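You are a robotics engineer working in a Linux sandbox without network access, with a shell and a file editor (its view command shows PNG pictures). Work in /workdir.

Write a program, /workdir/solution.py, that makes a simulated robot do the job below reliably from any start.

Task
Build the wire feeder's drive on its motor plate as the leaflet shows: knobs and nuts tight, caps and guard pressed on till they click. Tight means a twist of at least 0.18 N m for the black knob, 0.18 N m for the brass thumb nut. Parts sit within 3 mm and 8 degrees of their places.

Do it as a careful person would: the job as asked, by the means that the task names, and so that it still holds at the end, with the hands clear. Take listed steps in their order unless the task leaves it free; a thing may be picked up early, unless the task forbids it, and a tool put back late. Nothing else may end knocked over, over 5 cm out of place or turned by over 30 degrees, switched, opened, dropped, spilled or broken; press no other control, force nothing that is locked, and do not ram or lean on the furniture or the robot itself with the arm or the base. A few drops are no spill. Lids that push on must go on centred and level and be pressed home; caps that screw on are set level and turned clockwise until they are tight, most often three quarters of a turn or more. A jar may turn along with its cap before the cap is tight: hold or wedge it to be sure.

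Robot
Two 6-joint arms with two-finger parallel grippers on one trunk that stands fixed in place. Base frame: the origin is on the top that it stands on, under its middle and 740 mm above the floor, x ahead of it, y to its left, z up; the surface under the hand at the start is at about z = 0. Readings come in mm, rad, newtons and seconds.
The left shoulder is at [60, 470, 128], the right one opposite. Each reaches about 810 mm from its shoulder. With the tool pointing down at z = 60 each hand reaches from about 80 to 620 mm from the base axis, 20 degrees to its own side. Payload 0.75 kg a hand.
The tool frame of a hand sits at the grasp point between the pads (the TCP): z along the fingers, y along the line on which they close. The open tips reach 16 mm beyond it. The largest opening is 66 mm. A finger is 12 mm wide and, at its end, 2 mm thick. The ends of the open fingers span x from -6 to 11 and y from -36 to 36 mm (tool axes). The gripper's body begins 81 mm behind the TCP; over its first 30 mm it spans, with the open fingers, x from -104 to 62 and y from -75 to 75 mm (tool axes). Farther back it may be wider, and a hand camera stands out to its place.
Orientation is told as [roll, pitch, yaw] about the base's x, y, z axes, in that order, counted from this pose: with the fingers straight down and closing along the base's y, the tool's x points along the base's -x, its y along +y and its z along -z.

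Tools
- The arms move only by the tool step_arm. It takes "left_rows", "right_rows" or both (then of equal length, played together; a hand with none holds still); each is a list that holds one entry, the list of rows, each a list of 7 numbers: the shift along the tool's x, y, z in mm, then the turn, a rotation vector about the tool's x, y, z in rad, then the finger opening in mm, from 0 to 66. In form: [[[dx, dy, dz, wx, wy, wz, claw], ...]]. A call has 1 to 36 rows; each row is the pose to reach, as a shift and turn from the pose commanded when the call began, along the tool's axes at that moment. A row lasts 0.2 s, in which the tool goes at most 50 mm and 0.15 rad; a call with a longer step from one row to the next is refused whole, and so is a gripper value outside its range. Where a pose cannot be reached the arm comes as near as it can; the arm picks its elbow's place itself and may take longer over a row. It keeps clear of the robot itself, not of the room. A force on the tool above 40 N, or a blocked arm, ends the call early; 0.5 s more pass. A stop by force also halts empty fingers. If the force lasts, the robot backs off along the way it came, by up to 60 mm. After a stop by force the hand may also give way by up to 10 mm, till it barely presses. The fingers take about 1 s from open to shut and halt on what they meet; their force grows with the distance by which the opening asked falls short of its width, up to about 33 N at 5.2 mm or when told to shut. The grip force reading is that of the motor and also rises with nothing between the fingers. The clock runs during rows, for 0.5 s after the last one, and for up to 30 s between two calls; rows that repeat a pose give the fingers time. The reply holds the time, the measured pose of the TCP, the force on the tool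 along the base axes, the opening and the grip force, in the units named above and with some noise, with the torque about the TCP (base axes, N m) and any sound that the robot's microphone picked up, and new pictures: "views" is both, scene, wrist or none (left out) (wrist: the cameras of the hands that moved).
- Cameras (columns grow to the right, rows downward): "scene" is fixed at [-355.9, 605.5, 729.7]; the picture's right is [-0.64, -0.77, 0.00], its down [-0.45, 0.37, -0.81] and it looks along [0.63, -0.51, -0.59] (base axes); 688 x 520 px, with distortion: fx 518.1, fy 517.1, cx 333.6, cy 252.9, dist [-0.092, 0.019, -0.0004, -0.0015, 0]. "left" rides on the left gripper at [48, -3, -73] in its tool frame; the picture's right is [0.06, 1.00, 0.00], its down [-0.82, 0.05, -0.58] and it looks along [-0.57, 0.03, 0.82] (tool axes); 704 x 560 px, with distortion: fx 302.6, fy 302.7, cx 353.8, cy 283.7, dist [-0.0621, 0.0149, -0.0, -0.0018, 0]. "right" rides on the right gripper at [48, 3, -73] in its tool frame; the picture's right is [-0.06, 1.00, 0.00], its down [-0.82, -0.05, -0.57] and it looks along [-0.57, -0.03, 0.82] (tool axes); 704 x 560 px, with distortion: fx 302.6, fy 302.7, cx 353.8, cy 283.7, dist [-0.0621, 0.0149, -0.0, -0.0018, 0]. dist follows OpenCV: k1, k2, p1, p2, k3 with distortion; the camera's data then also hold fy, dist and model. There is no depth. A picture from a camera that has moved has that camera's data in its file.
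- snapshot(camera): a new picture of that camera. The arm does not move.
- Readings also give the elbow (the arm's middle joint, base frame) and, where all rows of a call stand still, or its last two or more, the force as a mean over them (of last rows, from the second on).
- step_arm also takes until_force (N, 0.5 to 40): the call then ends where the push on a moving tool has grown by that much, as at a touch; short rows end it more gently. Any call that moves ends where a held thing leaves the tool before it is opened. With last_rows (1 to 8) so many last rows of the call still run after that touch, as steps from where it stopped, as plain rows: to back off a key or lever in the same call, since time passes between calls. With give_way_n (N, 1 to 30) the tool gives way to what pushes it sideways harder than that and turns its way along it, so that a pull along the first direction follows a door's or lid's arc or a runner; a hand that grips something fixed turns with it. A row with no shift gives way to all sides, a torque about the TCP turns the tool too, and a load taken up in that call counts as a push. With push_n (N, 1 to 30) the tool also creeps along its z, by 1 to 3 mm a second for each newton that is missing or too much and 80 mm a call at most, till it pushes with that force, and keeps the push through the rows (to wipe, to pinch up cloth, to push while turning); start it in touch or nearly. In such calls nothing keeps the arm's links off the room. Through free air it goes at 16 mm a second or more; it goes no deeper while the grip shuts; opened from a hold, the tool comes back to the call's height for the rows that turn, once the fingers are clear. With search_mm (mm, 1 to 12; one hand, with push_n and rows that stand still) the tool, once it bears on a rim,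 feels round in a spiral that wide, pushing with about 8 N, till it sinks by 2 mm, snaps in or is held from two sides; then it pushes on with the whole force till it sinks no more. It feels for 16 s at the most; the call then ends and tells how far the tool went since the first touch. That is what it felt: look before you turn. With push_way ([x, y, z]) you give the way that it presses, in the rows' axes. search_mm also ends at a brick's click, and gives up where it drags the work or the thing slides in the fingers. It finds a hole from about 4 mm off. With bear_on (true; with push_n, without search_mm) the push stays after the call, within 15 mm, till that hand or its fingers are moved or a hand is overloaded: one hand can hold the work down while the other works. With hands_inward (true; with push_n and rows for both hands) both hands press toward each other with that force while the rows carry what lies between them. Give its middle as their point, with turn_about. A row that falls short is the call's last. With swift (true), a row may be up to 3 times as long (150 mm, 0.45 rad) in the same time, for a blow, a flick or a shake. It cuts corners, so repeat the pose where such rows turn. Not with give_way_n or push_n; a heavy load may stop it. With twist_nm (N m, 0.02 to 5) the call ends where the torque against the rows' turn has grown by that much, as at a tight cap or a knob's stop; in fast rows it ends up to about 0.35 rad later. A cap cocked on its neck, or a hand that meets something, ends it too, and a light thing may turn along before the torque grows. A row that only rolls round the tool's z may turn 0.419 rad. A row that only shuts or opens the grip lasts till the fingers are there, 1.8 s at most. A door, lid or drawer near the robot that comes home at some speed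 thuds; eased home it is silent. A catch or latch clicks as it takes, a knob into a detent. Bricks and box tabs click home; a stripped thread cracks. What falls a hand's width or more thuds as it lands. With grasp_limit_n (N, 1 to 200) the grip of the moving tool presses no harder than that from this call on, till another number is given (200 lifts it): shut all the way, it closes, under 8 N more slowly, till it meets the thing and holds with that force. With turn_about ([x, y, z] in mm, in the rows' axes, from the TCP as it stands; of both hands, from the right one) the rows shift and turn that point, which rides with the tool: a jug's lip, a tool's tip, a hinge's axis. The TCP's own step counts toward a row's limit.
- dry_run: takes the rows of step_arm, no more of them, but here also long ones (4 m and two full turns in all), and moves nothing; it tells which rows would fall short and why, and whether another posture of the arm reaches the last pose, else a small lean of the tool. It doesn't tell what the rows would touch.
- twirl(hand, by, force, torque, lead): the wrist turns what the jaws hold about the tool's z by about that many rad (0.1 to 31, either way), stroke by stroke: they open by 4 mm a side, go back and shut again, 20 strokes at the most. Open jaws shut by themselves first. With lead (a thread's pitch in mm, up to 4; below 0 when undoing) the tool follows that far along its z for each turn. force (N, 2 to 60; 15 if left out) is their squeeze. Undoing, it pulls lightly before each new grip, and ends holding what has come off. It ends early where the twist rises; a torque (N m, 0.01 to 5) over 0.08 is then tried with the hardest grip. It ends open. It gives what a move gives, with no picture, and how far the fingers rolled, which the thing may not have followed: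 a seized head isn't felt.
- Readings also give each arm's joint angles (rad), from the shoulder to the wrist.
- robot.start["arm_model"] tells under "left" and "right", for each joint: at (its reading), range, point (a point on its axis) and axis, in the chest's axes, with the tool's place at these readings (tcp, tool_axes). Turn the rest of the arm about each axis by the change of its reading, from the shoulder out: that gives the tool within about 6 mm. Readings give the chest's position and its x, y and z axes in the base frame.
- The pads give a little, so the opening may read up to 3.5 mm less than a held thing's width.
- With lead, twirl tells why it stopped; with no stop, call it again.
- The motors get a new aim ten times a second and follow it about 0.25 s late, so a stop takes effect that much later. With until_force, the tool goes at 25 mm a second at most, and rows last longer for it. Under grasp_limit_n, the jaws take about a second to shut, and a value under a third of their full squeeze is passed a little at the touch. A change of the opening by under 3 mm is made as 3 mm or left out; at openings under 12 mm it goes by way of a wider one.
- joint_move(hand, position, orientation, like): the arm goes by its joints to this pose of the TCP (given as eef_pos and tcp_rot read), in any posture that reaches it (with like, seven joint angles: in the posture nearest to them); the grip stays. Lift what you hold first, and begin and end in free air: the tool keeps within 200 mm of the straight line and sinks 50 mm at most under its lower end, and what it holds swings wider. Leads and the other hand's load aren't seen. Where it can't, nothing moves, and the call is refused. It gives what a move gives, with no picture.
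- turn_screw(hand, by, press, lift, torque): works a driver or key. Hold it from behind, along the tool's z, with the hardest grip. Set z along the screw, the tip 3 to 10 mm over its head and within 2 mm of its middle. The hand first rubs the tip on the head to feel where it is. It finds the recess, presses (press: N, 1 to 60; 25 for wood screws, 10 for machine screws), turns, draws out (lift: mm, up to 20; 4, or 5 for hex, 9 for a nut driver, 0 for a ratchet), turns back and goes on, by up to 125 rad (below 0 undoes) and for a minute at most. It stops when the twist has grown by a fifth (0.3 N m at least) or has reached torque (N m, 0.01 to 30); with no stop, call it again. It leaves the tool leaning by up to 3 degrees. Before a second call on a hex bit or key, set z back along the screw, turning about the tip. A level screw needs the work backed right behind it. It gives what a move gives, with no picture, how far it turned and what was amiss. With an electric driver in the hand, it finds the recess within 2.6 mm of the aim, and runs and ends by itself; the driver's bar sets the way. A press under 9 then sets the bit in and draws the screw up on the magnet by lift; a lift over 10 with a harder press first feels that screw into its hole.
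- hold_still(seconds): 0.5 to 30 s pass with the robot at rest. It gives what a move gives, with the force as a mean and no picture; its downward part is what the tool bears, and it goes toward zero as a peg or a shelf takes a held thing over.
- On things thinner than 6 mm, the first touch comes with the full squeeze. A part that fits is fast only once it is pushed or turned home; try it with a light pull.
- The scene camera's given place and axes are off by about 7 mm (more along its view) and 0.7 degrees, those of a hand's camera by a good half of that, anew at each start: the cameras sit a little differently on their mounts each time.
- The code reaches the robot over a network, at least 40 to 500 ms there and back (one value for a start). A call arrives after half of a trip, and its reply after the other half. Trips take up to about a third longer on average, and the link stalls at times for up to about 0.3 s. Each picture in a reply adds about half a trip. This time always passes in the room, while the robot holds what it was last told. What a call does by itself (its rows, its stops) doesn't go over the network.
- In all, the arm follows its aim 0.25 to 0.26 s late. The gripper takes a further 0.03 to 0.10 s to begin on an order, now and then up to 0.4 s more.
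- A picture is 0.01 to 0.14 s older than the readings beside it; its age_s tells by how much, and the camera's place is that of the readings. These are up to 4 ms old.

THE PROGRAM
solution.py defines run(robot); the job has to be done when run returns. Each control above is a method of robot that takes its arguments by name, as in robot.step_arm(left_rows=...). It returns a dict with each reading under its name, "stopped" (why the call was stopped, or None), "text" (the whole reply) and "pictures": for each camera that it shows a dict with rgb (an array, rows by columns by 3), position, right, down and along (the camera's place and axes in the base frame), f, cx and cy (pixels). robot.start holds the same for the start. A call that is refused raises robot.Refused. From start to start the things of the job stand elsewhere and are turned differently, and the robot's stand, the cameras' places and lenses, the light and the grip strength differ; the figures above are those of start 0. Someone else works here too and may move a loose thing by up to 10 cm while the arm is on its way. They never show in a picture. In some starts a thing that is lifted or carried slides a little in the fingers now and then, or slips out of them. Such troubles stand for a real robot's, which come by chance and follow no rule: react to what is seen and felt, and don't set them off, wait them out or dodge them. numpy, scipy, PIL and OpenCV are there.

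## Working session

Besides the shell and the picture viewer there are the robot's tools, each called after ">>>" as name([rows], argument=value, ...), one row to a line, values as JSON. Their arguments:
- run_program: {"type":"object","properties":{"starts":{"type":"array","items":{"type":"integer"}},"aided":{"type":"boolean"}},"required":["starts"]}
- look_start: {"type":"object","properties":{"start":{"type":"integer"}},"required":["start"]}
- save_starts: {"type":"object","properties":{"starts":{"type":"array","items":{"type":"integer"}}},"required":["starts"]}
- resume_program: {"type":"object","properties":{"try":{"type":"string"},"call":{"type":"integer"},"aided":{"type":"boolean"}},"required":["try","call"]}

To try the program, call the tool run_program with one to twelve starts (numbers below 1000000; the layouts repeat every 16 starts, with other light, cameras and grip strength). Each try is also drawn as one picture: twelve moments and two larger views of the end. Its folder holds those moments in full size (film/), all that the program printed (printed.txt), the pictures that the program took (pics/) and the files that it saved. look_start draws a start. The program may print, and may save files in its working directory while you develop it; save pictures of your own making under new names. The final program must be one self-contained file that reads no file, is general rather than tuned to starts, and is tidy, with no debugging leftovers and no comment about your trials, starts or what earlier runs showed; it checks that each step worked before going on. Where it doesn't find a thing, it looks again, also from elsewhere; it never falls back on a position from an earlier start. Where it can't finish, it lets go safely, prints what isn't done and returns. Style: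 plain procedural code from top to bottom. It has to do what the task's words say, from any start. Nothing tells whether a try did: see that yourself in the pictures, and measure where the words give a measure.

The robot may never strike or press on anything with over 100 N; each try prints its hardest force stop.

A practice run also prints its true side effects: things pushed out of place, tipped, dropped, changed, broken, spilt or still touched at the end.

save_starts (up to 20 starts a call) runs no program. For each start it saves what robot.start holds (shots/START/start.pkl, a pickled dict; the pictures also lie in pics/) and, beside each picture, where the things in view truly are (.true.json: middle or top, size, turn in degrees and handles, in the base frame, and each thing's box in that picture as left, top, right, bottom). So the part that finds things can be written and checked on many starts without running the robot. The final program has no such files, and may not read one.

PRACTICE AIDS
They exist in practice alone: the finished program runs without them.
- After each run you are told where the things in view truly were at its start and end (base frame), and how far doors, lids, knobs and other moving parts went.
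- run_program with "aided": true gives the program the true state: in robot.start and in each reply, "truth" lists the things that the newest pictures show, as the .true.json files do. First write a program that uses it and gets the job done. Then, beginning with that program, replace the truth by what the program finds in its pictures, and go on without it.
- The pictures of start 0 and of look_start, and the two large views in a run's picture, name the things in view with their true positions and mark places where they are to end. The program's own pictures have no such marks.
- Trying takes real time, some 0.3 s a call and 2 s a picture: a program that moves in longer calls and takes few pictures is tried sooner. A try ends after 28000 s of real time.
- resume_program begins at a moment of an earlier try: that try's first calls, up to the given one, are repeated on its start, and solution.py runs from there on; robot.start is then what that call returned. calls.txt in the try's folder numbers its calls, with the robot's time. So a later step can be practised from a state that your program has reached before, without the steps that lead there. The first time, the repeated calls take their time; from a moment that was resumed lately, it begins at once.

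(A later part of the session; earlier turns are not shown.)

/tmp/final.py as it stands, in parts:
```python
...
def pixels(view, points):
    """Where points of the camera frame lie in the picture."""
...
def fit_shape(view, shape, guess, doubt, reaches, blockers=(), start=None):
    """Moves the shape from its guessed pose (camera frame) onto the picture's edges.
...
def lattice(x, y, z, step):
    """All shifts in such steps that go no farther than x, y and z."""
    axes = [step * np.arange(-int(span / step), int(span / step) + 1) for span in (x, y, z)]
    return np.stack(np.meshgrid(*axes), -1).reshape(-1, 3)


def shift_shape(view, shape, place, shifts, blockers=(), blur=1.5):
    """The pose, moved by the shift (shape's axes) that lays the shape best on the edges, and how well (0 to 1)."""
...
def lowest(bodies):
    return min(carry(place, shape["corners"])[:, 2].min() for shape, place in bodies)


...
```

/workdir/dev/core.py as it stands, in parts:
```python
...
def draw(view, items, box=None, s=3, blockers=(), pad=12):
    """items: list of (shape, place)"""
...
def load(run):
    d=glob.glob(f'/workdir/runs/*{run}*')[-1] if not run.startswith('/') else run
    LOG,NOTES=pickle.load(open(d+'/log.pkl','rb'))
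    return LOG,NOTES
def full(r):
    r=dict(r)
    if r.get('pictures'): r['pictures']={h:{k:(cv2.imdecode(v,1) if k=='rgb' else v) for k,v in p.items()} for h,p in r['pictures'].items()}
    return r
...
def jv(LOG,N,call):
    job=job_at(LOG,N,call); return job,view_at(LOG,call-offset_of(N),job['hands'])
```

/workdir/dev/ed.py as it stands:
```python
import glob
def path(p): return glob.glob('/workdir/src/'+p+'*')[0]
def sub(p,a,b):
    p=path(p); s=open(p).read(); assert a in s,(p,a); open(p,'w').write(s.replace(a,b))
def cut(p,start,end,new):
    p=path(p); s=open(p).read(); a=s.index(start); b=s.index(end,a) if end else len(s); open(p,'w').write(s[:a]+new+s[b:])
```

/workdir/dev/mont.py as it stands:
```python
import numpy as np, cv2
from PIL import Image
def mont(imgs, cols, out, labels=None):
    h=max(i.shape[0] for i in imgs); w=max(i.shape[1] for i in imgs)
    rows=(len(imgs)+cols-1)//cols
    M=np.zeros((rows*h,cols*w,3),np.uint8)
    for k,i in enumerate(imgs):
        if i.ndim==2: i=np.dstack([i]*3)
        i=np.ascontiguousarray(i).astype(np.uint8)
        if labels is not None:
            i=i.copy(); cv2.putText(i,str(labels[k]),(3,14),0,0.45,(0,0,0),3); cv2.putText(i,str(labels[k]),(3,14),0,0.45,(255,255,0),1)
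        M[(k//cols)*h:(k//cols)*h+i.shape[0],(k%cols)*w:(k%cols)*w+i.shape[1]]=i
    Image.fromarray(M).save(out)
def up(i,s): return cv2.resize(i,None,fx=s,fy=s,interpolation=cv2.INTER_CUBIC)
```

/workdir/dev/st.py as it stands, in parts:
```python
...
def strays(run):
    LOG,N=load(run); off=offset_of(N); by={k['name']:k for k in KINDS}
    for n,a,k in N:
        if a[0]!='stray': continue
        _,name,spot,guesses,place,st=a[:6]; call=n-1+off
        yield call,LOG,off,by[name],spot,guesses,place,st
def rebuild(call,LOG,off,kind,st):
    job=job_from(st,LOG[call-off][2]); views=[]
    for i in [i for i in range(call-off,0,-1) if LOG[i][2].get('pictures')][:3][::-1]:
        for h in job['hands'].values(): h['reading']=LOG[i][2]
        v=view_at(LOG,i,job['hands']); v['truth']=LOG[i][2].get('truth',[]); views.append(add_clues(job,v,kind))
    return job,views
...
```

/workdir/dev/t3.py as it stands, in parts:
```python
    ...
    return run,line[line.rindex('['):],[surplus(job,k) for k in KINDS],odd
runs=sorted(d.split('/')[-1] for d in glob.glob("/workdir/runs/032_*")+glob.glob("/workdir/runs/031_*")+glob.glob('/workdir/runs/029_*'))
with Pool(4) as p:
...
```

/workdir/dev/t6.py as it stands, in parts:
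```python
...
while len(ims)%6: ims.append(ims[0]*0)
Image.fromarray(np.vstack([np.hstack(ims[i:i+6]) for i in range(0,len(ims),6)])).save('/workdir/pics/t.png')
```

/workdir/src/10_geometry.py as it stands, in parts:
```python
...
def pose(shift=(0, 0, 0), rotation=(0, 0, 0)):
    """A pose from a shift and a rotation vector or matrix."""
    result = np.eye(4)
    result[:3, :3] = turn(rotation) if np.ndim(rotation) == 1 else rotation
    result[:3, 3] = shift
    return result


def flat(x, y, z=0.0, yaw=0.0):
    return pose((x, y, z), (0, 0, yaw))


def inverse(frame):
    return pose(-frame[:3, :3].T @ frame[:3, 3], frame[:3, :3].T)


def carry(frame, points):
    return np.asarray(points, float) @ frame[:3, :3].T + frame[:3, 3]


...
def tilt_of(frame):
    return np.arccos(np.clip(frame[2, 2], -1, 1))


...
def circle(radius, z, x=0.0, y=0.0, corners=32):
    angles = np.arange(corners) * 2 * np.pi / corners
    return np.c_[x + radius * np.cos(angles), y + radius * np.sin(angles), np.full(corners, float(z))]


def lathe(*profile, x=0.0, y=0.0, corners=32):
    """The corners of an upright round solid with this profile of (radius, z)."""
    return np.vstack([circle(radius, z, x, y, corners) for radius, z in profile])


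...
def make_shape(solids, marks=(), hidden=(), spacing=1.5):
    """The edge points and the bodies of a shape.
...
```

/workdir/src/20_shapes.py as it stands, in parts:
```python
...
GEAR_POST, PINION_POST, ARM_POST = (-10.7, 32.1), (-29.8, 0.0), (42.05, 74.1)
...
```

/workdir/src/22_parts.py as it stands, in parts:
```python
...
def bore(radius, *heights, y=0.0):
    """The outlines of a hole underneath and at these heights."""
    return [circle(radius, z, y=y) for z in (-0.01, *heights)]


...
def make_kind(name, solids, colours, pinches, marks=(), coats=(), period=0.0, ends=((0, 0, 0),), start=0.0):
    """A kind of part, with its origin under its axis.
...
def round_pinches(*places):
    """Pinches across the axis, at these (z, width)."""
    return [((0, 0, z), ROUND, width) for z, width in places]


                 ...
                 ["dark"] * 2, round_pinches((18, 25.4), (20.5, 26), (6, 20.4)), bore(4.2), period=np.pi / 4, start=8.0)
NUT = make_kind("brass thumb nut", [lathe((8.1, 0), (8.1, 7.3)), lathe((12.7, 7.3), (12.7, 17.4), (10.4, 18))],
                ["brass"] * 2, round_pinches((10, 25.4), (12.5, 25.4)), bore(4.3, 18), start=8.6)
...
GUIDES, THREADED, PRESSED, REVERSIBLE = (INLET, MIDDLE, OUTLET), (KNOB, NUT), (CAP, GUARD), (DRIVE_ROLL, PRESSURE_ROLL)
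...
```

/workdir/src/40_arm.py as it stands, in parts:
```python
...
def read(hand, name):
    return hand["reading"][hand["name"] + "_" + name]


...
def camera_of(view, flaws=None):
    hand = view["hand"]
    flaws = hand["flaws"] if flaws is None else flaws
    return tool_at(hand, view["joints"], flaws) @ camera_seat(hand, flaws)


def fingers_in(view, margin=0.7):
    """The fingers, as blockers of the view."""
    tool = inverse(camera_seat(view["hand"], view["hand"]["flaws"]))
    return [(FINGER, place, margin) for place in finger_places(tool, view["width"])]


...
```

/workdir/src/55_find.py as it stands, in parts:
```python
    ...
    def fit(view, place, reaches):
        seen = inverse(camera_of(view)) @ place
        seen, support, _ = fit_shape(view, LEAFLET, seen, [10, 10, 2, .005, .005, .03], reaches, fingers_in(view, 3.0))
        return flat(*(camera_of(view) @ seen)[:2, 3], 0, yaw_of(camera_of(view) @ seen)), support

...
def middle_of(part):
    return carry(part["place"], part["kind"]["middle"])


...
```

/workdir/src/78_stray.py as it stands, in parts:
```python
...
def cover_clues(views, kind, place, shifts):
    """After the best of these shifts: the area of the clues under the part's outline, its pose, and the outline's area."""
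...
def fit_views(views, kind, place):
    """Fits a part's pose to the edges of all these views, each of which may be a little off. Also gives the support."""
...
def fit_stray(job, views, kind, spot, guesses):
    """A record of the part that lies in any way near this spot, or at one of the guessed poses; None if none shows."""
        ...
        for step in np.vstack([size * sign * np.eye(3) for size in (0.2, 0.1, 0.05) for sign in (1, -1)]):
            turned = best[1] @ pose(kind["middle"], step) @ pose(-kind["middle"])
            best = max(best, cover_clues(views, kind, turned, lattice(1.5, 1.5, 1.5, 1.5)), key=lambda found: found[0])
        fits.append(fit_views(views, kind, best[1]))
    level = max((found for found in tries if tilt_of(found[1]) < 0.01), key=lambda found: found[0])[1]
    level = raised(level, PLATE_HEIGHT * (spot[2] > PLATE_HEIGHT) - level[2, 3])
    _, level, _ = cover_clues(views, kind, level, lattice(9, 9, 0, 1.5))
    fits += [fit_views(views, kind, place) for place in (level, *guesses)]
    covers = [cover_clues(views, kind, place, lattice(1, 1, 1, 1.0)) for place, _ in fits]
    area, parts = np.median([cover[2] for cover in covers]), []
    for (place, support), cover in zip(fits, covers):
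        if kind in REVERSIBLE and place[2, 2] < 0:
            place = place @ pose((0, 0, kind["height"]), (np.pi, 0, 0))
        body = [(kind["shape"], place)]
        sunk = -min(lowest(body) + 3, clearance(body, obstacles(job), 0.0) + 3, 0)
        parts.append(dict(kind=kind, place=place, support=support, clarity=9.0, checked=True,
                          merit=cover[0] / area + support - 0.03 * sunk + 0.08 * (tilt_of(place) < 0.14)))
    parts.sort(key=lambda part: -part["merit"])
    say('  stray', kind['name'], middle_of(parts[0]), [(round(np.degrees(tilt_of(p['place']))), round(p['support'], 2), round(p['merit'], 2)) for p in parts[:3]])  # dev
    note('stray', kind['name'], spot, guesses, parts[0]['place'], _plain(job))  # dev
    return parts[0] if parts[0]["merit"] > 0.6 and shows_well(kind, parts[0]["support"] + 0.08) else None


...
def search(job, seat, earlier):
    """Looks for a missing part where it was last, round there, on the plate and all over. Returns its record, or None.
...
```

```bash
cd /workdir/dev && cat > t7.py <<'EOF'
from core import *
LOG,N=load('033_start94'); ims=[]
for c in list(range(506,514))+list(range(529,546))+list(range(815,830)):
    if not LOG[c][2].get('pictures'): continue
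    job,view=jv(LOG,N,c); back=inverse(camera_of(view))
    spot=(334,74,61) if c<520 else (442.5,352.9,9) if c<543 else (310,21,80)
    u=pixels(view,carry(back,np.array([spot],float)))[0]
    if c in (543,544,545): u=np.array([352,200])
    x0=int(np.clip(u[0]-60,0,584)); y0=int(np.clip(u[1]-60,0,440))
    im=cv2.resize(np.clip(view['rgb'][y0:y0+120,x0:x0+120]*view['gain'],0,255).astype(np.uint8),(300,300),interpolation=cv2.INTER_CUBIC)
    cv2.putText(im,str(c),(5,20),0,0.7,(255,0,255),2); ims.append(im)
from PIL import Image
while len(ims)%5: ims.append(ims[0]*0)
Image.fromarray(np.vstack([np.hstack(ims[i:i+5]) for i in range(0,len(ims),5)])).save('/workdir/pics/t.png')
EOF
python3 t7.py
```

```text
(no output)
```

View /workdir/pics/t.png

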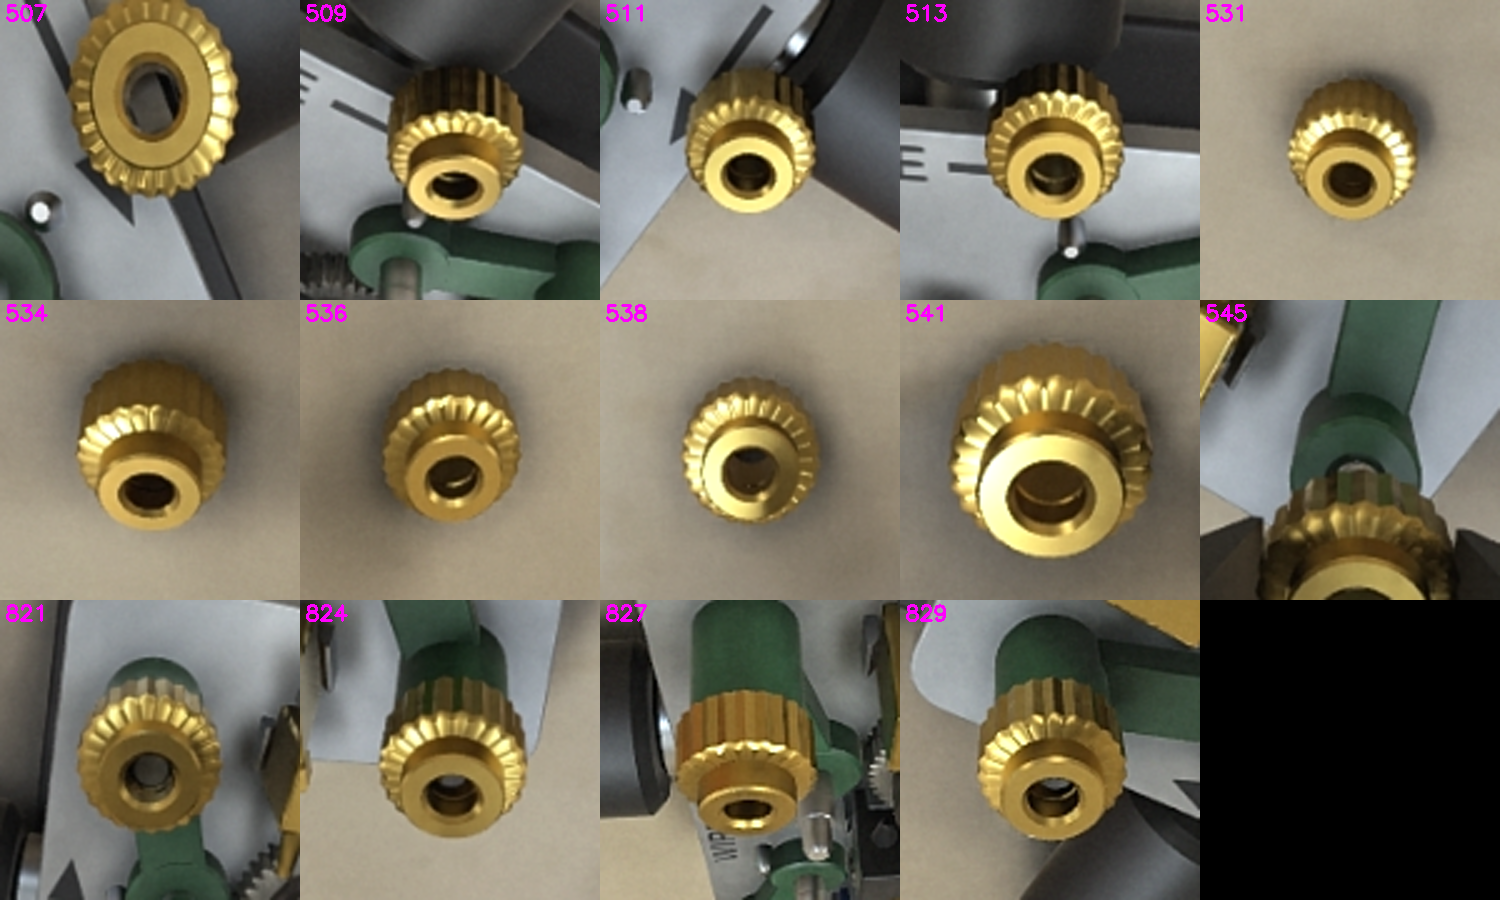

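```bash
cd /workdir/dev && cat > t7.py <<'EOF'
from core import *
LOG,N=load('033_start94'); V=[]
for c in (509,511,513,531,534,536,538,541,824,827,829):
    job,view=jv(LOG,N,c); back=inverse(camera_of(view))
    spot=(334.4,74,61.8) if c<520 else (442.5,352.9,9) if c<543 else (310,21,83.5)
    V.append((c,view,back@pose(spot,(np.pi,0,0))@pose((0,0,-9))))
def shape(rn=8.1,hn=7.3,hb=7.3,rb=12.7,ht=17.4,rt=10.4,hole=4.3,rc=None):
    body=lathe((rb,hb),(rb,ht),(rt,18)) if hn>=hb else lathe((rc or rn,hn),(rb,hb),(rb,ht),(rt,18))
    return make_shape([lathe((rn,0),(rn,hn)),body],bore(hole,18),spacing=1.2)
def score(sh,show=False):
    S=[];ims=[]
    for c,view,g in V:
        st,_=shift_shape(view,sh,g,lattice(3,3,3,1.0),fingers_in(view))
        pl,s,_=fit_shape(view,sh,st,[2,2,2,.03,.03,.001],(4,3,2,1.5,1.5),fingers_in(view)); S.append(s)
        if show: ims.append(cv2.resize(draw(view,[(sh,pl)],s=380,pad=6),(380,380)))
    if show:
        from PIL import Image
        while len(ims)%4: ims.append(ims[0]*0)
        Image.fromarray(np.vstack([np.hstack(ims[i:i+4]) for i in range(0,len(ims),4)])).save('/workdir/pics/t.png')
    return np.mean(S)
p=dict(rn=8.1,hn=7.3,hb=7.3,rb=12.7,ht=17.4,rt=10.4,hole=4.3); best=score(shape(**p)); print(best)
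p.update(hn=5.5,hb=8.0); best=score(shape(**p)); print(best)
for step in (1.0,0.5,0.25):
    for k in ('hn','hb','rn','ht','hole','rb'):
        for sg in (1,-1):
            while True:
                q=dict(p); q[k]+=sg*step*(0.4 if k in('rn','hole','rb') else 1)
                if q['ht']>17.9: break
                s=score(shape(**q))
                if s>best+0.001: best,p=s,q
                else: break
    print(best,p)
score(shape(**p),True)
EOF
python3 t7.py
```

```text
0.6257766226899087
0.6194356274146554
0.7285418088510959 {'rn': 8.9, 'hn': 4.5, 'hb': 6.0, 'rb': 12.7, 'ht': 16.4, 'rt': 10.4, 'hole': 4.3}
0.7285418088510959 {'rn': 8.9, 'hn': 4.5, 'hb': 6.0, 'rb': 12.7, 'ht': 16.4, 'rt': 10.4, 'hole': 4.3}
0.7298096103825716 {'rn': 8.9, 'hn': 4.5, 'hb': 6.0, 'rb': 12.7, 'ht': 16.4, 'rt': 10.4, 'hole': 4.3999999999999995}
```

View /workdir/pics/t.png

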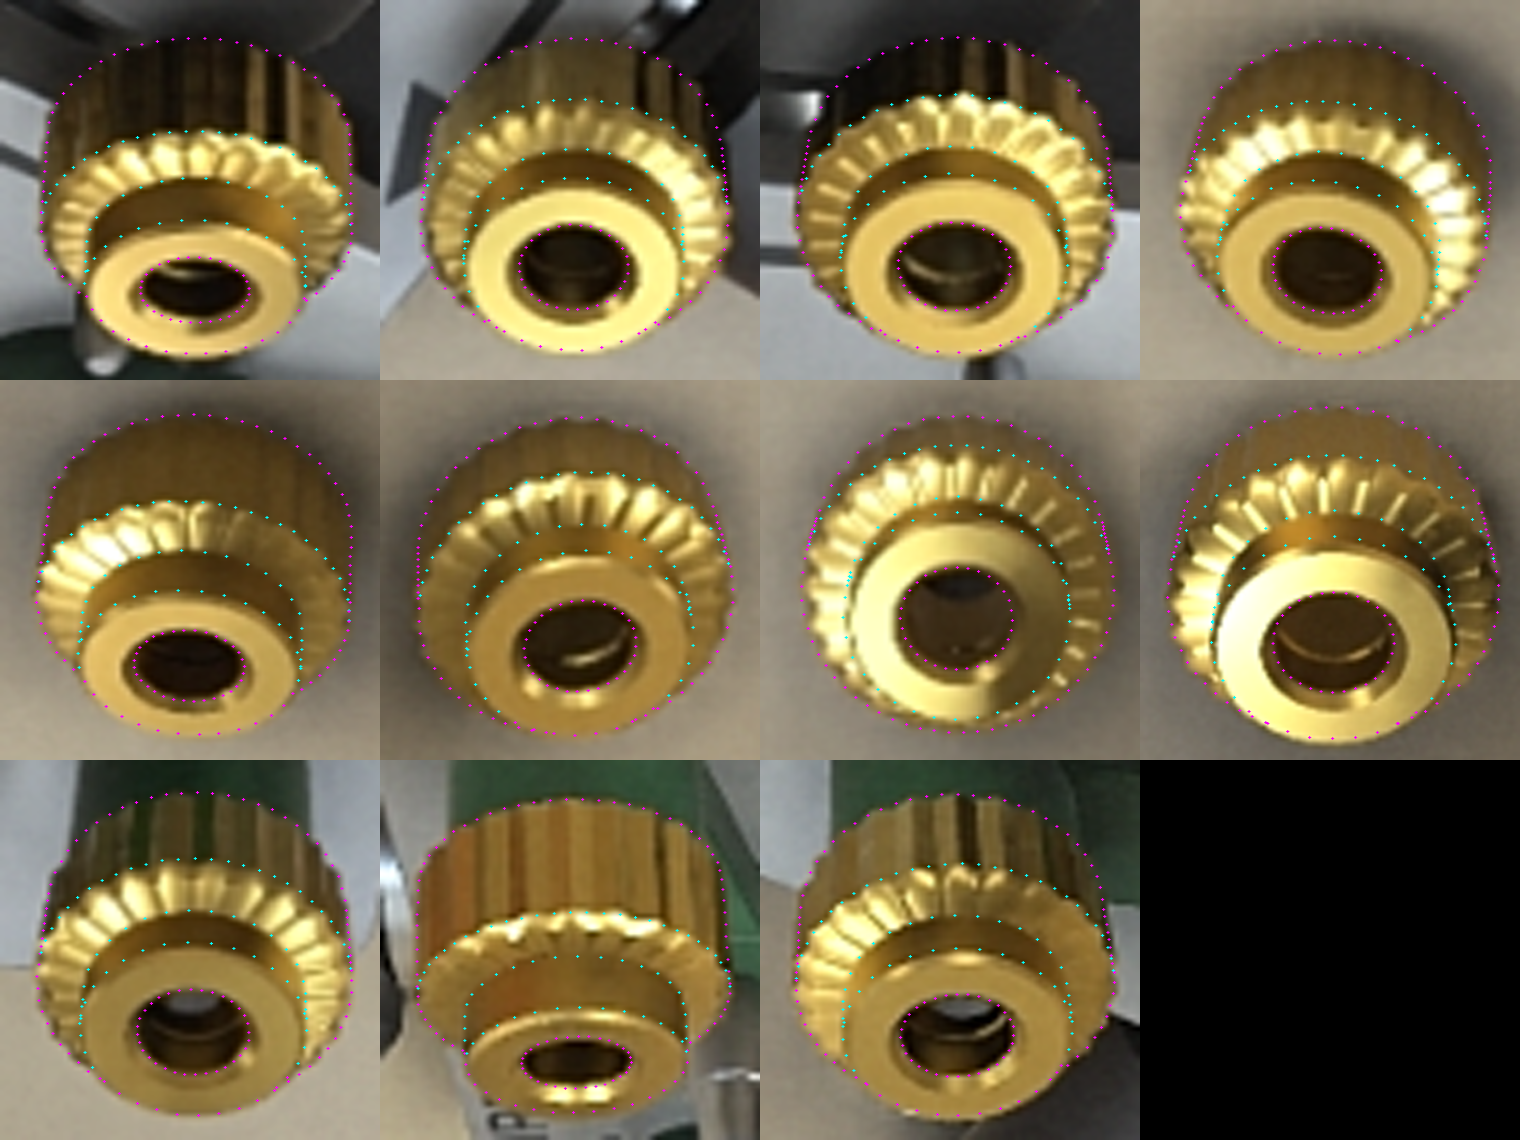

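```bash
cd /workdir/dev && cat st.py; cat > t8.py <<'EOF'
from core import *
import re
V=[]
LOG,N=load('033_start94')
for c in (509,513,531,534,536,541,827,829):
    job,view=jv(LOG,N,c); back=inverse(camera_of(view))
    spot=(334.4,74,61.8) if c<520 else (442.5,352.9,9) if c<543 else (310,21,83.5)
    V.append((c,view,back@pose(spot,(np.pi,0,0))@pose((0,0,-9))))
for run in ('033_start83','033_start93','033_start91','033_start97'):
    LOG,N=load(run); L=open(f'/workdir/runs/{run}/said.txt').read()
    for m in list(re.finditer(r'\[(\d+)\] pick brass thumb nut \w+ \[.*?\] \[\(array\(\[(.*?)\]',L))[:1]:
        c=int(m.group(1)); xyz=[float(x) for x in m.group(2).split(',')]
        cs=[k for k in range(c,c+6) if LOG[k][2].get('pictures')][:2]
        for k in cs:
            job,view=jv(LOG,N,k); V.append((k,view,inverse(camera_of(view))@flat(xyz[0],xyz[1],0)))
    c=int(re.search(r'\[(\d+)\] mounted\? brass thumb nut True True',L).group(1))
    job,view=jv(LOG,N,c); V.append((c,view,inverse(camera_of(view))@job['plate']@flat(*ARM_POST,23.6)))
print(len(V))
def shape(rn=8.1,hn=7.3,hb=7.3,rb=12.7,ht=17.4,rt=10.4,hole=4.3,top=4.3,face=0):
    body=lathe((rb,hb),(rb,ht),(rt,18)) if hn>=hb else lathe((rn,hn),(rb,hb),(rb,ht),(rt,18))
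    return make_shape([lathe((rn,0),(rn,hn)),body],[circle(hole,-0.01),circle(top,18)]+([circle(face,-0.01)] if face else []),spacing=1.2)
def score(sh,show=False):
    S=[];ims=[]
    for c,view,g in V:
        st,_=shift_shape(view,sh,g,lattice(3,3,3,1.0),fingers_in(view))
        pl,s,_=fit_shape(view,sh,st,[2,2,2,.03,.03,.001],(4,3,2,1.5,1.5),fingers_in(view)); S.append(s)
        if show: ims.append(cv2.resize(draw(view,[(sh,pl)],s=300,pad=6),(300,300)))
    if show:
        from PIL import Image
        while len(ims)%5: ims.append(ims[0]*0)
        Image.fromarray(np.vstack([np.hstack(ims[i:i+5]) for i in range(0,len(ims),5)])).save('/workdir/pics/t.png')
        print(np.round(S,2))
    return np.mean(S)
print('old'); score(shape(),True)
p=dict(rn=8.9,hn=5.0,hb=6.5,rb=12.7,ht=16.9,rt=10.4,hole=4.4,top=4.3,face=8.6); best=score(shape(**p)); print(best)
for step in (0.8,0.4):
    for k in ('hn','hb','rn','ht','rt','hole','top','face','rb'):
        for sg in (1,-1):
            while True:
                q=dict(p); q[k]+=sg*step*(0.4 if k in('rn','hole','rb','top','face') else 1)
                if q['ht']>17.9: break
                s=score(shape(**q))
                if s>best+0.001: best,p=s,q
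                else: break
    print(best,p)
score(shape(**p),True)
EOF
python3 t8.py
```

```text
# st.py RUN [calls]: redo the stray fits of a run and draw them
from core import *
def strays(run):
    LOG,N=load(run); off=offset_of(N); by={k['name']:k for k in KINDS}
    for n,a,k in N:
        if a[0]!='stray': continue
        _,name,spot,guesses,place,st=a[:6]; call=n-1+off
        yield call,LOG,off,by[name],spot,guesses,place,st
def rebuild(call,LOG,off,kind,st):
    job=job_from(st,LOG[call-off][2]); views=[]
    for i in [i for i in range(call-off,0,-1) if LOG[i][2].get('pictures')][:3][::-1]:
        for h in job['hands'].values(): h['reading']=LOG[i][2]
        v=view_at(LOG,i,job['hands']); v['truth']=LOG[i][2].get('truth',[]); views.append(add_clues(job,v,kind))
    return job,views
if __name__=='__main__':
    want=list(map(int,sys.argv[2].split(','))) if len(sys.argv)>2 else None; ims=[]
    for call,LOG,off,kind,spot,guesses,place,st in strays(sys.argv[1]):
        if want and call not in want: continue
        job,views=rebuild(call,LOG,off,kind,st)
        T=[(t['centre'],t['tilt']) for v in views for t in v['truth'] if t['name'].startswith(kind['name']) and np.linalg.norm(np.array(t['centre'])-spot)<45][:1]
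        t0=time.process_time(); print(call,T,end=' '); part=fit_stray(job,views,kind,spot,guesses)
        if part: place=part['place']
        else: print('   NONE')
        for v in views:
            pl=inverse(v['camera'])@place; c=pixels(v,carry(pl,kind['middle'])); r=int(kind['size']*0.8*v['f']/pl[2,3]); box=np.r_[c-r,c+r].astype(int)
            ims.append(draw(v,[(kind['shape'],pl)],box=box,s=300,blockers=v['blockers']))
            x0,y0=max(box[0],0),max(box[1],0); cl=v['clues'][y0:box[3],x0:box[2]]
            ims.append(up(np.uint8(127+127*cl),300/max(cl.shape)))
    mont(ims,6,'/workdir/pics/t.png')
12
old
[0.6  0.64 0.67 0.63 0.7  0.56 0.62 0.62 0.71 0.68 0.74 0.7 ]
0.7178861146881585
0.7217255553793134 {'rn': 8.9, 'hn': 5.0, 'hb': 6.5, 'rb': 12.7, 'ht': 16.099999999999998, 'rt': 10.4, 'hole': 4.4, 'top': 4.3, 'face': 8.6}
0.7257779116665667 {'rn': 8.9, 'hn': 4.6, 'hb': 6.1, 'rb': 12.7, 'ht': 16.099999999999998, 'rt': 10.4, 'hole': 4.4, 'top': 4.3, 'face': 8.6}
[0.7  0.72 0.71 0.78 0.78 0.62 0.8  0.72 0.74 0.67 0.75 0.72]
```

View /workdir/pics/t.png

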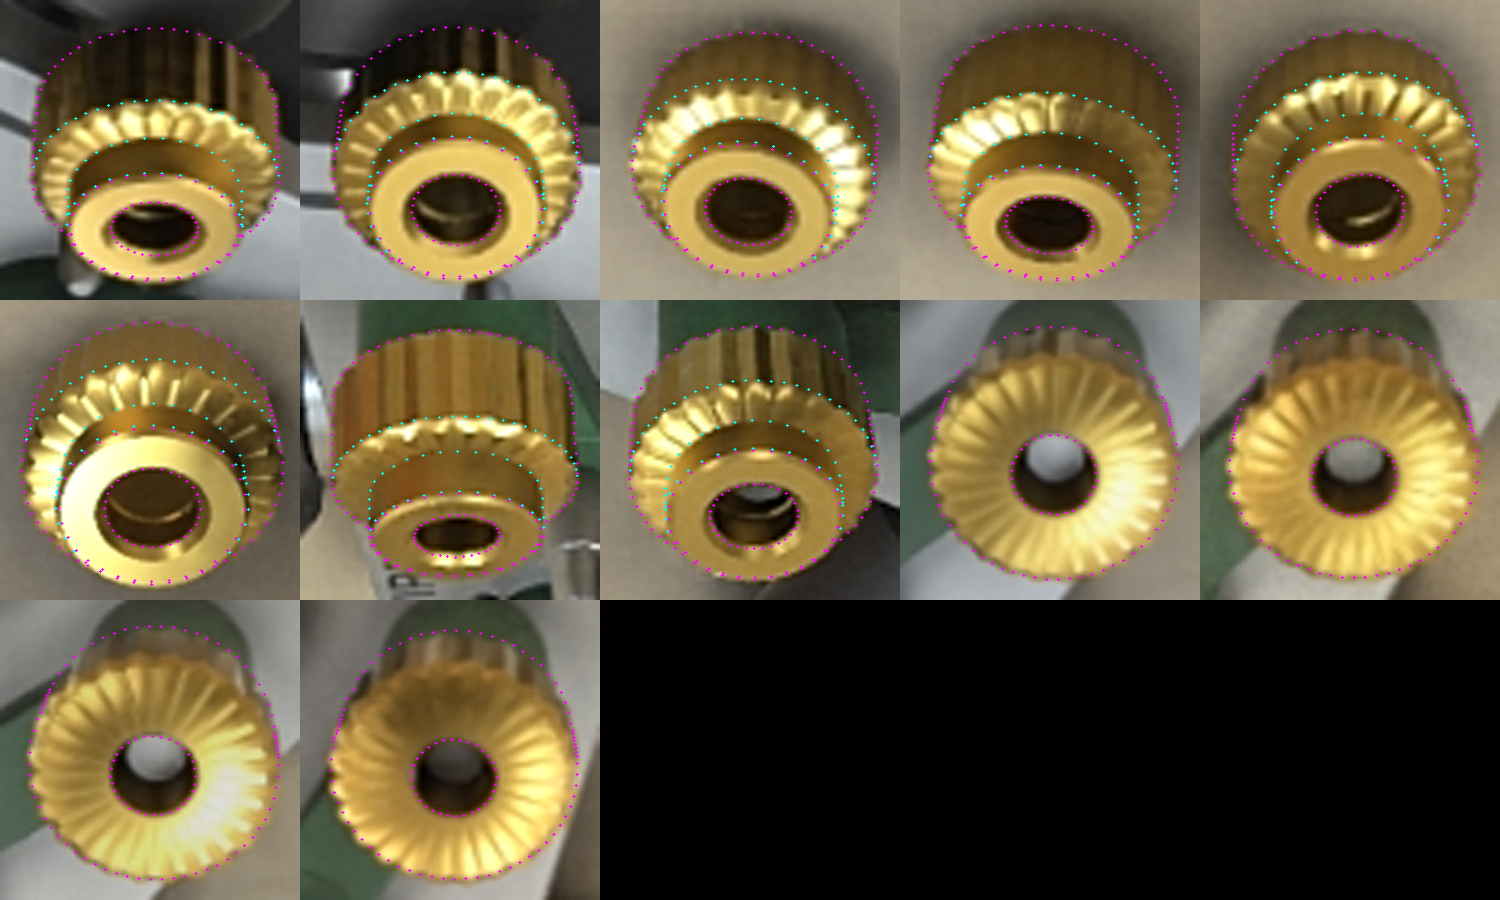

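```bash
cd /workdir/dev && cat > t9.py <<'EOF'
# t9.py OUT: upright / inverted / other merits for all strays of round kinds
import core, st
from core import *
from multiprocessing import Pool
def one(run):
    out=[]
    for n,(call,LOG,off,kind,spot,guesses,place,s) in enumerate(st.strays(run)):
        if kind['keyed'] or kind in REVERSIBLE or (len(sys.argv)>2 and sys.argv[2] not in kind['name']) or (run=='033_start94' and call>1700): continue
        job,views=st.rebuild(call,LOG,off,kind,s)
        got=[]
        core.say=lambda *a: None
        core.note=lambda *a: got.append(sys._getframe(1).f_locals['parts'])
        part=core.fit_stray(job,views,kind,spot,guesses)
        P=got[0]
        if P[0]['merit']<0.7: continue
        def best(f):
            c=[p for p in P if f(np.degrees(tilt_of(p['place'])))]
            return '%.2f s%.2f z%5.1f'%(c[0]['merit'],c[0]['support'],lowest([(kind['shape'],c[0]['place'])])) if c else ' '*17
        v=views[0]; c=pixels(v,carry(inverse(v['camera']),middle_of(P[0]))); r=45
        im=cv2.getRectSubPix(np.clip(v['rgb']*v['gain'],0,255).astype(np.uint8),(2*r,2*r),(float(c[0]),float(c[1])))
        out.append(('%s %4d %-16s up %s | down %s | side %s'%(run[1:3]+'_'+run[9:],call,kind['name'],best(lambda t:t<25),best(lambda t:t>150),best(lambda t:25<=t<=150)),im))
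    return out
runs=sorted(d.split('/')[-1] for d in glob.glob('/workdir/runs/029_*')+glob.glob('/workdir/runs/03[123]_*'))
ims=[]
with Pool(2) as p, open(sys.argv[1],'w') as f:
    for out in p.imap(one,runs):
        for line,im in out:
            print('%2d'%len(ims),line,file=f,flush=True); im=cv2.resize(im,(150,150)); cv2.putText(im,str(len(ims)),(3,16),0,0.55,(255,0,255),2); ims.append(im)
mont(ims,10,'/workdir/pics/t.png')
EOF
cat > e1.py <<'EOF'
from ed import *
cut('22','NUT = make_kind','CAP = ','''NUT = make_kind("brass thumb nut", [lathe((8.9, 0), (8.9, 4.8)), lathe((8.9, 4.8), (12.7, 6.3), (12.7, 16.4), (10.4, 18))],
                ["brass"] * 2, round_pinches((10, 25.4), (12.5, 25.4)), [*bore(4.35, 18), circle(8.7, -0.01)], start=8.6)
''')
EOF
python3 e1.py; time python3 t9.py /tmp/m1.txt; cat /tmp/m1.txt
```

```text
 0 29_32  109 white gear       up 0.87 s0.40 z 47.0 | down 0.75 s0.36 z 35.5 | side 0.63 s0.27 z 35.6
 1 29_32  558 brass thumb nut  up 1.73 s0.77 z  0.3 | down 1.30 s0.47 z  1.9 | side 1.34 s0.51 z -2.9
 2 29_38  129 brass pinion     up 1.48 s0.66 z  0.2 | down 1.01 s0.46 z-12.0 | side 1.03 s0.40 z -7.0
 3 29_39  446 brass thumb nut  up 1.49 s0.73 z  1.7 | down 0.97 s0.35 z  1.2 | side 1.10 s0.43 z -2.1
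 4 29_41   94 white gear       up 1.18 s0.52 z  1.4 | down 0.79 s0.43 z-13.3 | side 0.44 s0.32 z-17.5
 5 29_44  218 black knob       up 1.78 s0.89 z -1.1 | down 1.11 s0.35 z -0.8 | side 1.11 s0.47 z  1.3
 6 29_44  543 red cap          up 1.69 s0.93 z -1.1 | down 1.37 s0.69 z -2.7 | side 1.21 s0.52 z -1.4
 7 31_48  588 brass thumb nut  up 1.71 s0.81 z  0.9 | down 1.23 s0.45 z  0.7 | side 1.37 s0.53 z -2.3
 8 31_50  135 brass pinion     up 1.54 s0.71 z  0.7 | down 0.97 s0.42 z-10.3 | side 1.05 s0.47 z -7.5
 9 31_50  541 brass thumb nut  up 1.62 s0.75 z  1.0 | down 1.22 s0.47 z  1.8 | side 1.20 s0.46 z -2.1
10 31_50  573 brass thumb nut  up 1.65 s0.75 z  0.4 | down 1.22 s0.44 z  0.2 | side 1.29 s0.50 z -2.1
11 31_52  539 brass thumb nut  up 1.13 s0.41 z -0.4 | down                   | side 1.31 s0.56 z -0.3
12 31_52  562 brass thumb nut  up 1.71 s0.76 z  0.3 | down 1.28 s0.45 z  3.3 | side 1.30 s0.46 z -1.6
13 31_53  355 black knob       up 1.85 s0.91 z  0.1 | down 1.14 s0.33 z -0.6 | side 1.12 s0.38 z  0.2
14 31_55  135 white gear       up 1.18 s0.55 z -0.8 | down 0.73 s0.44 z-13.1 | side 0.51 s0.27 z-11.8
15 31_56  536 brass thumb nut  up 1.21 s0.38 z -0.1 | down 1.14 s0.36 z  0.6 | side 1.55 s0.73 z  1.3
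16 31_56  560 brass thumb nut  up 1.64 s0.74 z  0.5 | down 1.19 s0.44 z  2.8 | side 1.17 s0.43 z -0.5
17 31_58  669 brass thumb nut  up 1.45 s0.74 z 76.6 | down 0.95 s0.43 z 79.7 | side 1.01 s0.49 z 74.8
18 31_61  649 red cap          up 1.71 s0.93 z -0.0 | down 1.34 s0.62 z -1.6 | side 1.26 s0.54 z -2.2
19 32_64  124 brass pinion     up 1.36 s0.64 z -0.5 | down 0.97 s0.46 z -9.4 | side 0.97 s0.48 z-10.5
20 32_67  238 black knob       up 1.03 s0.41 z -6.3 | down 0.98 s0.31 z -6.8 | side 1.57 s0.80 z -1.9
21 32_67  262 black knob       up 1.85 s0.89 z  0.0 | down 1.19 s0.34 z  0.6 | side 1.08 s0.39 z  2.3
22 32_68  522 brass thumb nut  up 1.59 s0.79 z  0.8 | down 1.10 s0.41 z  1.8 | side 1.11 s0.41 z -2.2
23 32_70  659 red cap          up 1.68 s0.90 z -0.5 | down                   | side 1.27 s0.57 z -0.7
24 32_74  518 brass thumb nut  up 1.63 s0.74 z  2.1 | down 1.23 s0.44 z  2.6 | side 1.26 s0.46 z  1.1
25 32_77  576 red cap          up 1.76 s0.94 z -0.4 | down 1.43 s0.67 z -2.1 | side 1.28 s0.54 z -1.0
26 32_78  119 brass pinion     up 0.73 s0.34 z -1.4 | down                   | side 1.32 s0.66 z -2.0
27 32_78  146 brass pinion     up 1.46 s0.68 z  1.3 | down 0.97 s0.41 z -9.7 | side 1.03 s0.43 z -6.1
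28 32_78  304 black knob       up 1.79 s0.86 z -0.0 | down 1.14 s0.35 z -2.0 | side 1.15 s0.37 z -1.0
29 33_82  101 white gear       up 1.28 s0.64 z -0.5 | down 0.77 s0.50 z-14.2 | side 0.41 s0.30 z-17.8
30 33_82  514 brass thumb nut  up 1.59 s0.74 z  0.9 | down 1.23 s0.50 z  1.5 | side 1.20 s0.46 z -2.6
31 33_85  510 brass thumb nut  up 1.53 s0.60 z -3.4 | down 1.64 s0.80 z  0.9 | side 1.28 s0.44 z -3.1
32 33_85  533 brass thumb nut  up 1.09 s0.40 z -2.7 | down                   | side 1.52 s0.70 z  1.6
33 33_85  556 brass thumb nut  up 1.74 s0.78 z  2.2 | down 1.29 s0.47 z  3.2 | side 1.30 s0.46 z -0.9
34 33_88  141 brass pinion     up 1.50 s0.69 z  0.2 | down 0.83 s0.35 z-11.5 | side 0.98 s0.43 z -8.6
35 33_88  399 black knob       up 1.87 s0.91 z  0.2 | down 1.21 s0.38 z  0.5 | side 1.12 s0.37 z -2.0
36 33_88  423 black knob       up 1.87 s0.91 z -0.5 | down 1.12 s0.33 z -0.8 | side 1.19 s0.44 z  3.3
37 33_89  446 black knob       up 1.88 s0.92 z -0.5 | down 1.19 s0.36 z -1.2 | side 1.16 s0.37 z -0.8
38 33_89  639 brass thumb nut  up 1.05 s0.39 z -2.0 | down 1.08 s0.44 z  3.1 | side 1.39 s0.67 z  0.4
39 33_89  665 brass thumb nut  up 1.69 s0.78 z  0.9 | down 1.21 s0.42 z  2.9 | side 1.23 s0.46 z -0.4
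40 33_92  227 black knob       up 1.88 s0.91 z -0.4 | down 1.19 s0.36 z  0.6 | side 1.21 s0.41 z  0.5
41 33_94  110 brass pinion     up 0.96 s0.37 z  2.2 | down                   | side 1.38 s0.62 z -2.3
42 33_94  133 brass pinion     up 1.02 s0.34 z  5.3 | down 0.99 s0.36 z -3.6 | side 1.44 s0.65 z -1.6
43 33_94  156 brass pinion     up 1.54 s0.70 z -0.1 | down 0.93 s0.44 z-12.0 | side 1.01 s0.45 z-10.6
44 33_94  513 brass thumb nut  up 1.11 s0.53 z 48.3 | down 1.23 s0.71 z 51.2 | side 0.96 s0.42 z 45.6
45 33_94  536 brass thumb nut  up 1.58 s0.63 z -3.0 | down 1.28 s0.45 z -2.7 | side 1.21 s0.44 z -6.1
46 33_94  829 brass thumb nut  up 1.15 s0.53 z 71.2 | down 0.96 s0.45 z 72.1 | side 1.02 s0.48 z 68.3
47 33_94 1132 brass thumb nut  up 1.20 s0.57 z 71.4 | down 1.32 s0.79 z 74.9 | side 1.04 s0.50 z 67.2
48 33_94 1414 brass thumb nut  up 1.03 s0.57 z 70.5 | down 1.06 s0.70 z 75.5 | side 0.88 s0.51 z 68.0
49 33_94 1694 brass thumb nut  up 1.07 s0.56 z 71.0 | down 1.20 s0.78 z 74.9 | side 0.90 s0.47 z 70.5
50 33_96  552 brass thumb nut  up 1.74 s0.75 z -0.2 | down 1.27 s0.43 z  2.9 | side 1.26 s0.41 z -0.3
real	3m21.889s
user	5m55.231s
sys	0m4.590s
```

```bash
cd /workdir/dev && cat > e1.py <<'EOF'
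from ed import *
sub('78','''    covers = [cover_clues(views, kind, place, lattice(1, 1, 1, 1.0)) for place, _ in fits]
''','''    middle = max(fits, key=lambda fit: fit[1])[0] @ pose(kind["middle"])
    fits += [fit_views(views, kind, middle @ pose((0, 0, along), (np.pi, 0, 0)) @ pose(-kind["middle"]))
             for along in (-4, 0, 4)]
    covers = [cover_clues(views, kind, place, lattice(1, 1, 1, 1.0)) for place, _ in fits]
''')
sub('78','''-min(lowest(body) + 3, clearance''','''-min(lowest(body) + 1.5, clearance''')
sub('78','''0.08 * (tilt_of(place) < 0.14)))''','''0.08 * (abs(place[2, 2]) > 0.99)))''')
EOF
python3 e1.py; time python3 t9.py /tmp/m2.txt; cat /tmp/m2.txt
```

```text
 0 29_32  109 white gear       up 0.86 s0.40 z 47.0 | down 0.83 s0.36 z 35.5 | side 0.63 s0.27 z 35.6
 1 29_32  558 brass thumb nut  up 1.72 s0.77 z  0.3 | down 1.34 s0.45 z  1.1 | side 1.29 s0.51 z -2.9
 2 29_38  129 brass pinion     up 1.47 s0.66 z  0.2 | down 1.08 s0.47 z-10.4 | side 0.98 s0.40 z -7.0
 3 29_39  446 brass thumb nut  up 1.48 s0.73 z  1.7 | down 1.14 s0.43 z  3.0 | side 1.08 s0.43 z -2.1
 4 29_41   94 white gear       up 1.18 s0.52 z  1.4 | down 0.87 s0.43 z-10.3 | side 0.39 s0.32 z-17.5
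 5 29_44  218 black knob       up 1.79 s0.89 z -1.1 | down 1.20 s0.35 z -0.8 | side 1.11 s0.47 z  1.3
 6 29_44  543 red cap          up 1.68 s0.93 z -1.1 | down 1.40 s0.69 z -2.7 | side 1.20 s0.52 z -1.4
 7 31_48  588 brass thumb nut  up 1.71 s0.81 z  0.9 | down 1.28 s0.43 z  2.7 | side 1.34 s0.53 z -2.3
 8 31_50  135 brass pinion     up 1.53 s0.71 z  0.7 | down 1.08 s0.48 z -9.5 | side 0.99 s0.47 z -7.5
 9 31_50  541 brass thumb nut  up 1.62 s0.75 z  1.0 | down 1.31 s0.48 z  2.2 | side 1.19 s0.46 z -2.1
10 31_50  573 brass thumb nut  up 1.64 s0.75 z  0.4 | down 1.25 s0.42 z  0.5 | side 1.27 s0.50 z -2.1
11 31_52  539 brass thumb nut  up 1.13 s0.41 z -0.4 | down                   | side 1.31 s0.56 z -0.3
12 31_52  562 brass thumb nut  up 1.71 s0.76 z  0.3 | down 1.36 s0.45 z  3.3 | side 1.29 s0.46 z -1.6
13 31_53  355 black knob       up 1.85 s0.91 z  0.1 | down 1.20 s0.31 z -0.2 | side 1.12 s0.38 z  0.2
14 31_55  135 white gear       up 1.18 s0.55 z -0.8 | down 0.76 s0.44 z-13.1 | side 0.46 s0.27 z-11.8
15 31_56  536 brass thumb nut  up 1.21 s0.38 z -0.1 | down 1.14 s0.36 z  0.6 | side 1.56 s0.73 z  1.3
16 31_56  560 brass thumb nut  up 1.63 s0.74 z  0.5 | down 1.27 s0.43 z  2.7 | side 1.16 s0.43 z -0.5
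17 31_58  669 brass thumb nut  up 1.45 s0.74 z 76.6 | down 1.03 s0.42 z 80.6 | side 1.01 s0.49 z 74.8
18 31_61  649 red cap          up 1.71 s0.93 z -0.0 | down 1.42 s0.62 z -1.6 | side 1.24 s0.54 z -2.2
19 32_64  124 brass pinion     up 1.36 s0.64 z -0.5 | down 1.00 s0.41 z -5.9 | side 0.92 s0.48 z-10.5
20 32_67  238 black knob       up 0.99 s0.41 z -6.3 | down 0.94 s0.31 z -6.8 | side 1.56 s0.80 z -1.9
21 32_67  262 black knob       up 1.85 s0.89 z  0.0 | down 1.27 s0.34 z  0.6 | side 1.09 s0.39 z  2.3
22 32_68  522 brass thumb nut  up 1.58 s0.79 z  0.8 | down 1.21 s0.45 z  3.7 | side 1.08 s0.40 z -0.1
23 32_70  659 red cap          up 1.67 s0.90 z -0.5 | down 1.36 s0.60 z -2.2 | side 1.26 s0.57 z -0.7
24 32_74  518 brass thumb nut  up 1.63 s0.74 z  2.1 | down 1.31 s0.44 z  3.8 | side 1.25 s0.46 z  1.1
25 32_77  576 red cap          up 1.75 s0.94 z -0.4 | down 1.49 s0.68 z -2.1 | side 1.28 s0.54 z -1.0
26 32_78  119 brass pinion     up 0.74 s0.34 z -1.4 | down                   | side 1.32 s0.66 z -2.0
27 32_78  146 brass pinion     up 1.46 s0.68 z  1.3 | down 1.05 s0.43 z -9.7 | side 0.99 s0.43 z -6.1
28 32_78  304 black knob       up 1.80 s0.86 z -0.0 | down 1.23 s0.35 z  0.8 | side 1.16 s0.37 z -1.0
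29 33_82  101 white gear       up 1.28 s0.64 z -0.5 | down 0.83 s0.50 z-13.4 | side 0.36 s0.30 z-17.8
30 33_82  514 brass thumb nut  up 1.58 s0.74 z  0.9 | down 1.31 s0.50 z  1.5 | side 1.17 s0.46 z -2.6
31 33_85  510 brass thumb nut  up 1.49 s0.59 z -3.2 | down 1.72 s0.80 z  0.9 | side 1.23 s0.44 z -3.1
32 33_85  533 brass thumb nut  up 1.05 s0.40 z -2.7 | down                   | side 1.52 s0.70 z  1.6
33 33_85  556 brass thumb nut  up 1.73 s0.78 z  2.2 | down 1.35 s0.46 z  4.8 | side 1.28 s0.46 z -0.9
34 33_88  141 brass pinion     up 1.49 s0.69 z  0.2 | down 0.95 s0.42 z-11.3 | side 0.93 s0.43 z -8.6
35 33_88  399 black knob       up 1.88 s0.91 z  0.2 | down 1.29 s0.38 z  0.5 | side 1.12 s0.36 z -1.4
36 33_88  423 black knob       up 1.87 s0.91 z -0.5 | down 1.22 s0.34 z -0.5 | side 1.18 s0.44 z  3.3
37 33_89  446 black knob       up 1.88 s0.92 z -0.5 | down 1.27 s0.36 z -1.2 | side 1.16 s0.37 z -0.8
38 33_89  639 brass thumb nut  up 1.05 s0.39 z -2.0 | down 1.17 s0.44 z  3.1 | side 1.40 s0.67 z  0.4
39 33_89  665 brass thumb nut  up 1.68 s0.78 z  0.9 | down 1.30 s0.44 z  2.7 | side 1.23 s0.46 z -0.4
40 33_92  227 black knob       up 1.88 s0.91 z -0.4 | down 1.27 s0.36 z  0.6 | side 1.22 s0.41 z  0.5
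41 33_94  110 brass pinion     up 0.96 s0.37 z  2.2 | down                   | side 1.36 s0.62 z -2.3
42 33_94  133 brass pinion     up 1.02 s0.34 z  5.3 | down 1.02 s0.36 z -3.6 | side 1.44 s0.66 z -1.5
43 33_94  156 brass pinion     up 1.53 s0.70 z -0.1 | down 1.06 s0.47 z -9.8 | side 0.95 s0.45 z-10.6
44 33_94  513 brass thumb nut  up 1.11 s0.53 z 47.9 | down 1.30 s0.71 z 51.2 | side 0.95 s0.42 z 45.6
45 33_94  536 brass thumb nut  up 1.52 s0.63 z -3.0 | down 1.68 s0.77 z  0.8 | side 1.15 s0.44 z -6.1
46 33_94  829 brass thumb nut  up 1.15 s0.53 z 71.2 | down 1.37 s0.78 z 75.0 | side 1.01 s0.48 z 68.3
47 33_94 1132 brass thumb nut  up 1.21 s0.58 z 71.5 | down 1.40 s0.79 z 74.9 | side 1.04 s0.50 z 67.2
48 33_94 1414 brass thumb nut  up 1.02 s0.57 z 70.5 | down 1.13 s0.70 z 75.5 | side 0.87 s0.51 z 68.0
49 33_94 1694 brass thumb nut  up 1.07 s0.56 z 71.0 | down 1.28 s0.78 z 74.9 | side 0.89 s0.47 z 70.5
50 33_96  552 brass thumb nut  up 1.73 s0.75 z -0.2 | down 1.37 s0.44 z  2.5 | side 1.25 s0.41 z -0.3
real	3m37.242s
user	6m26.051s
sys	0m4.975s
```

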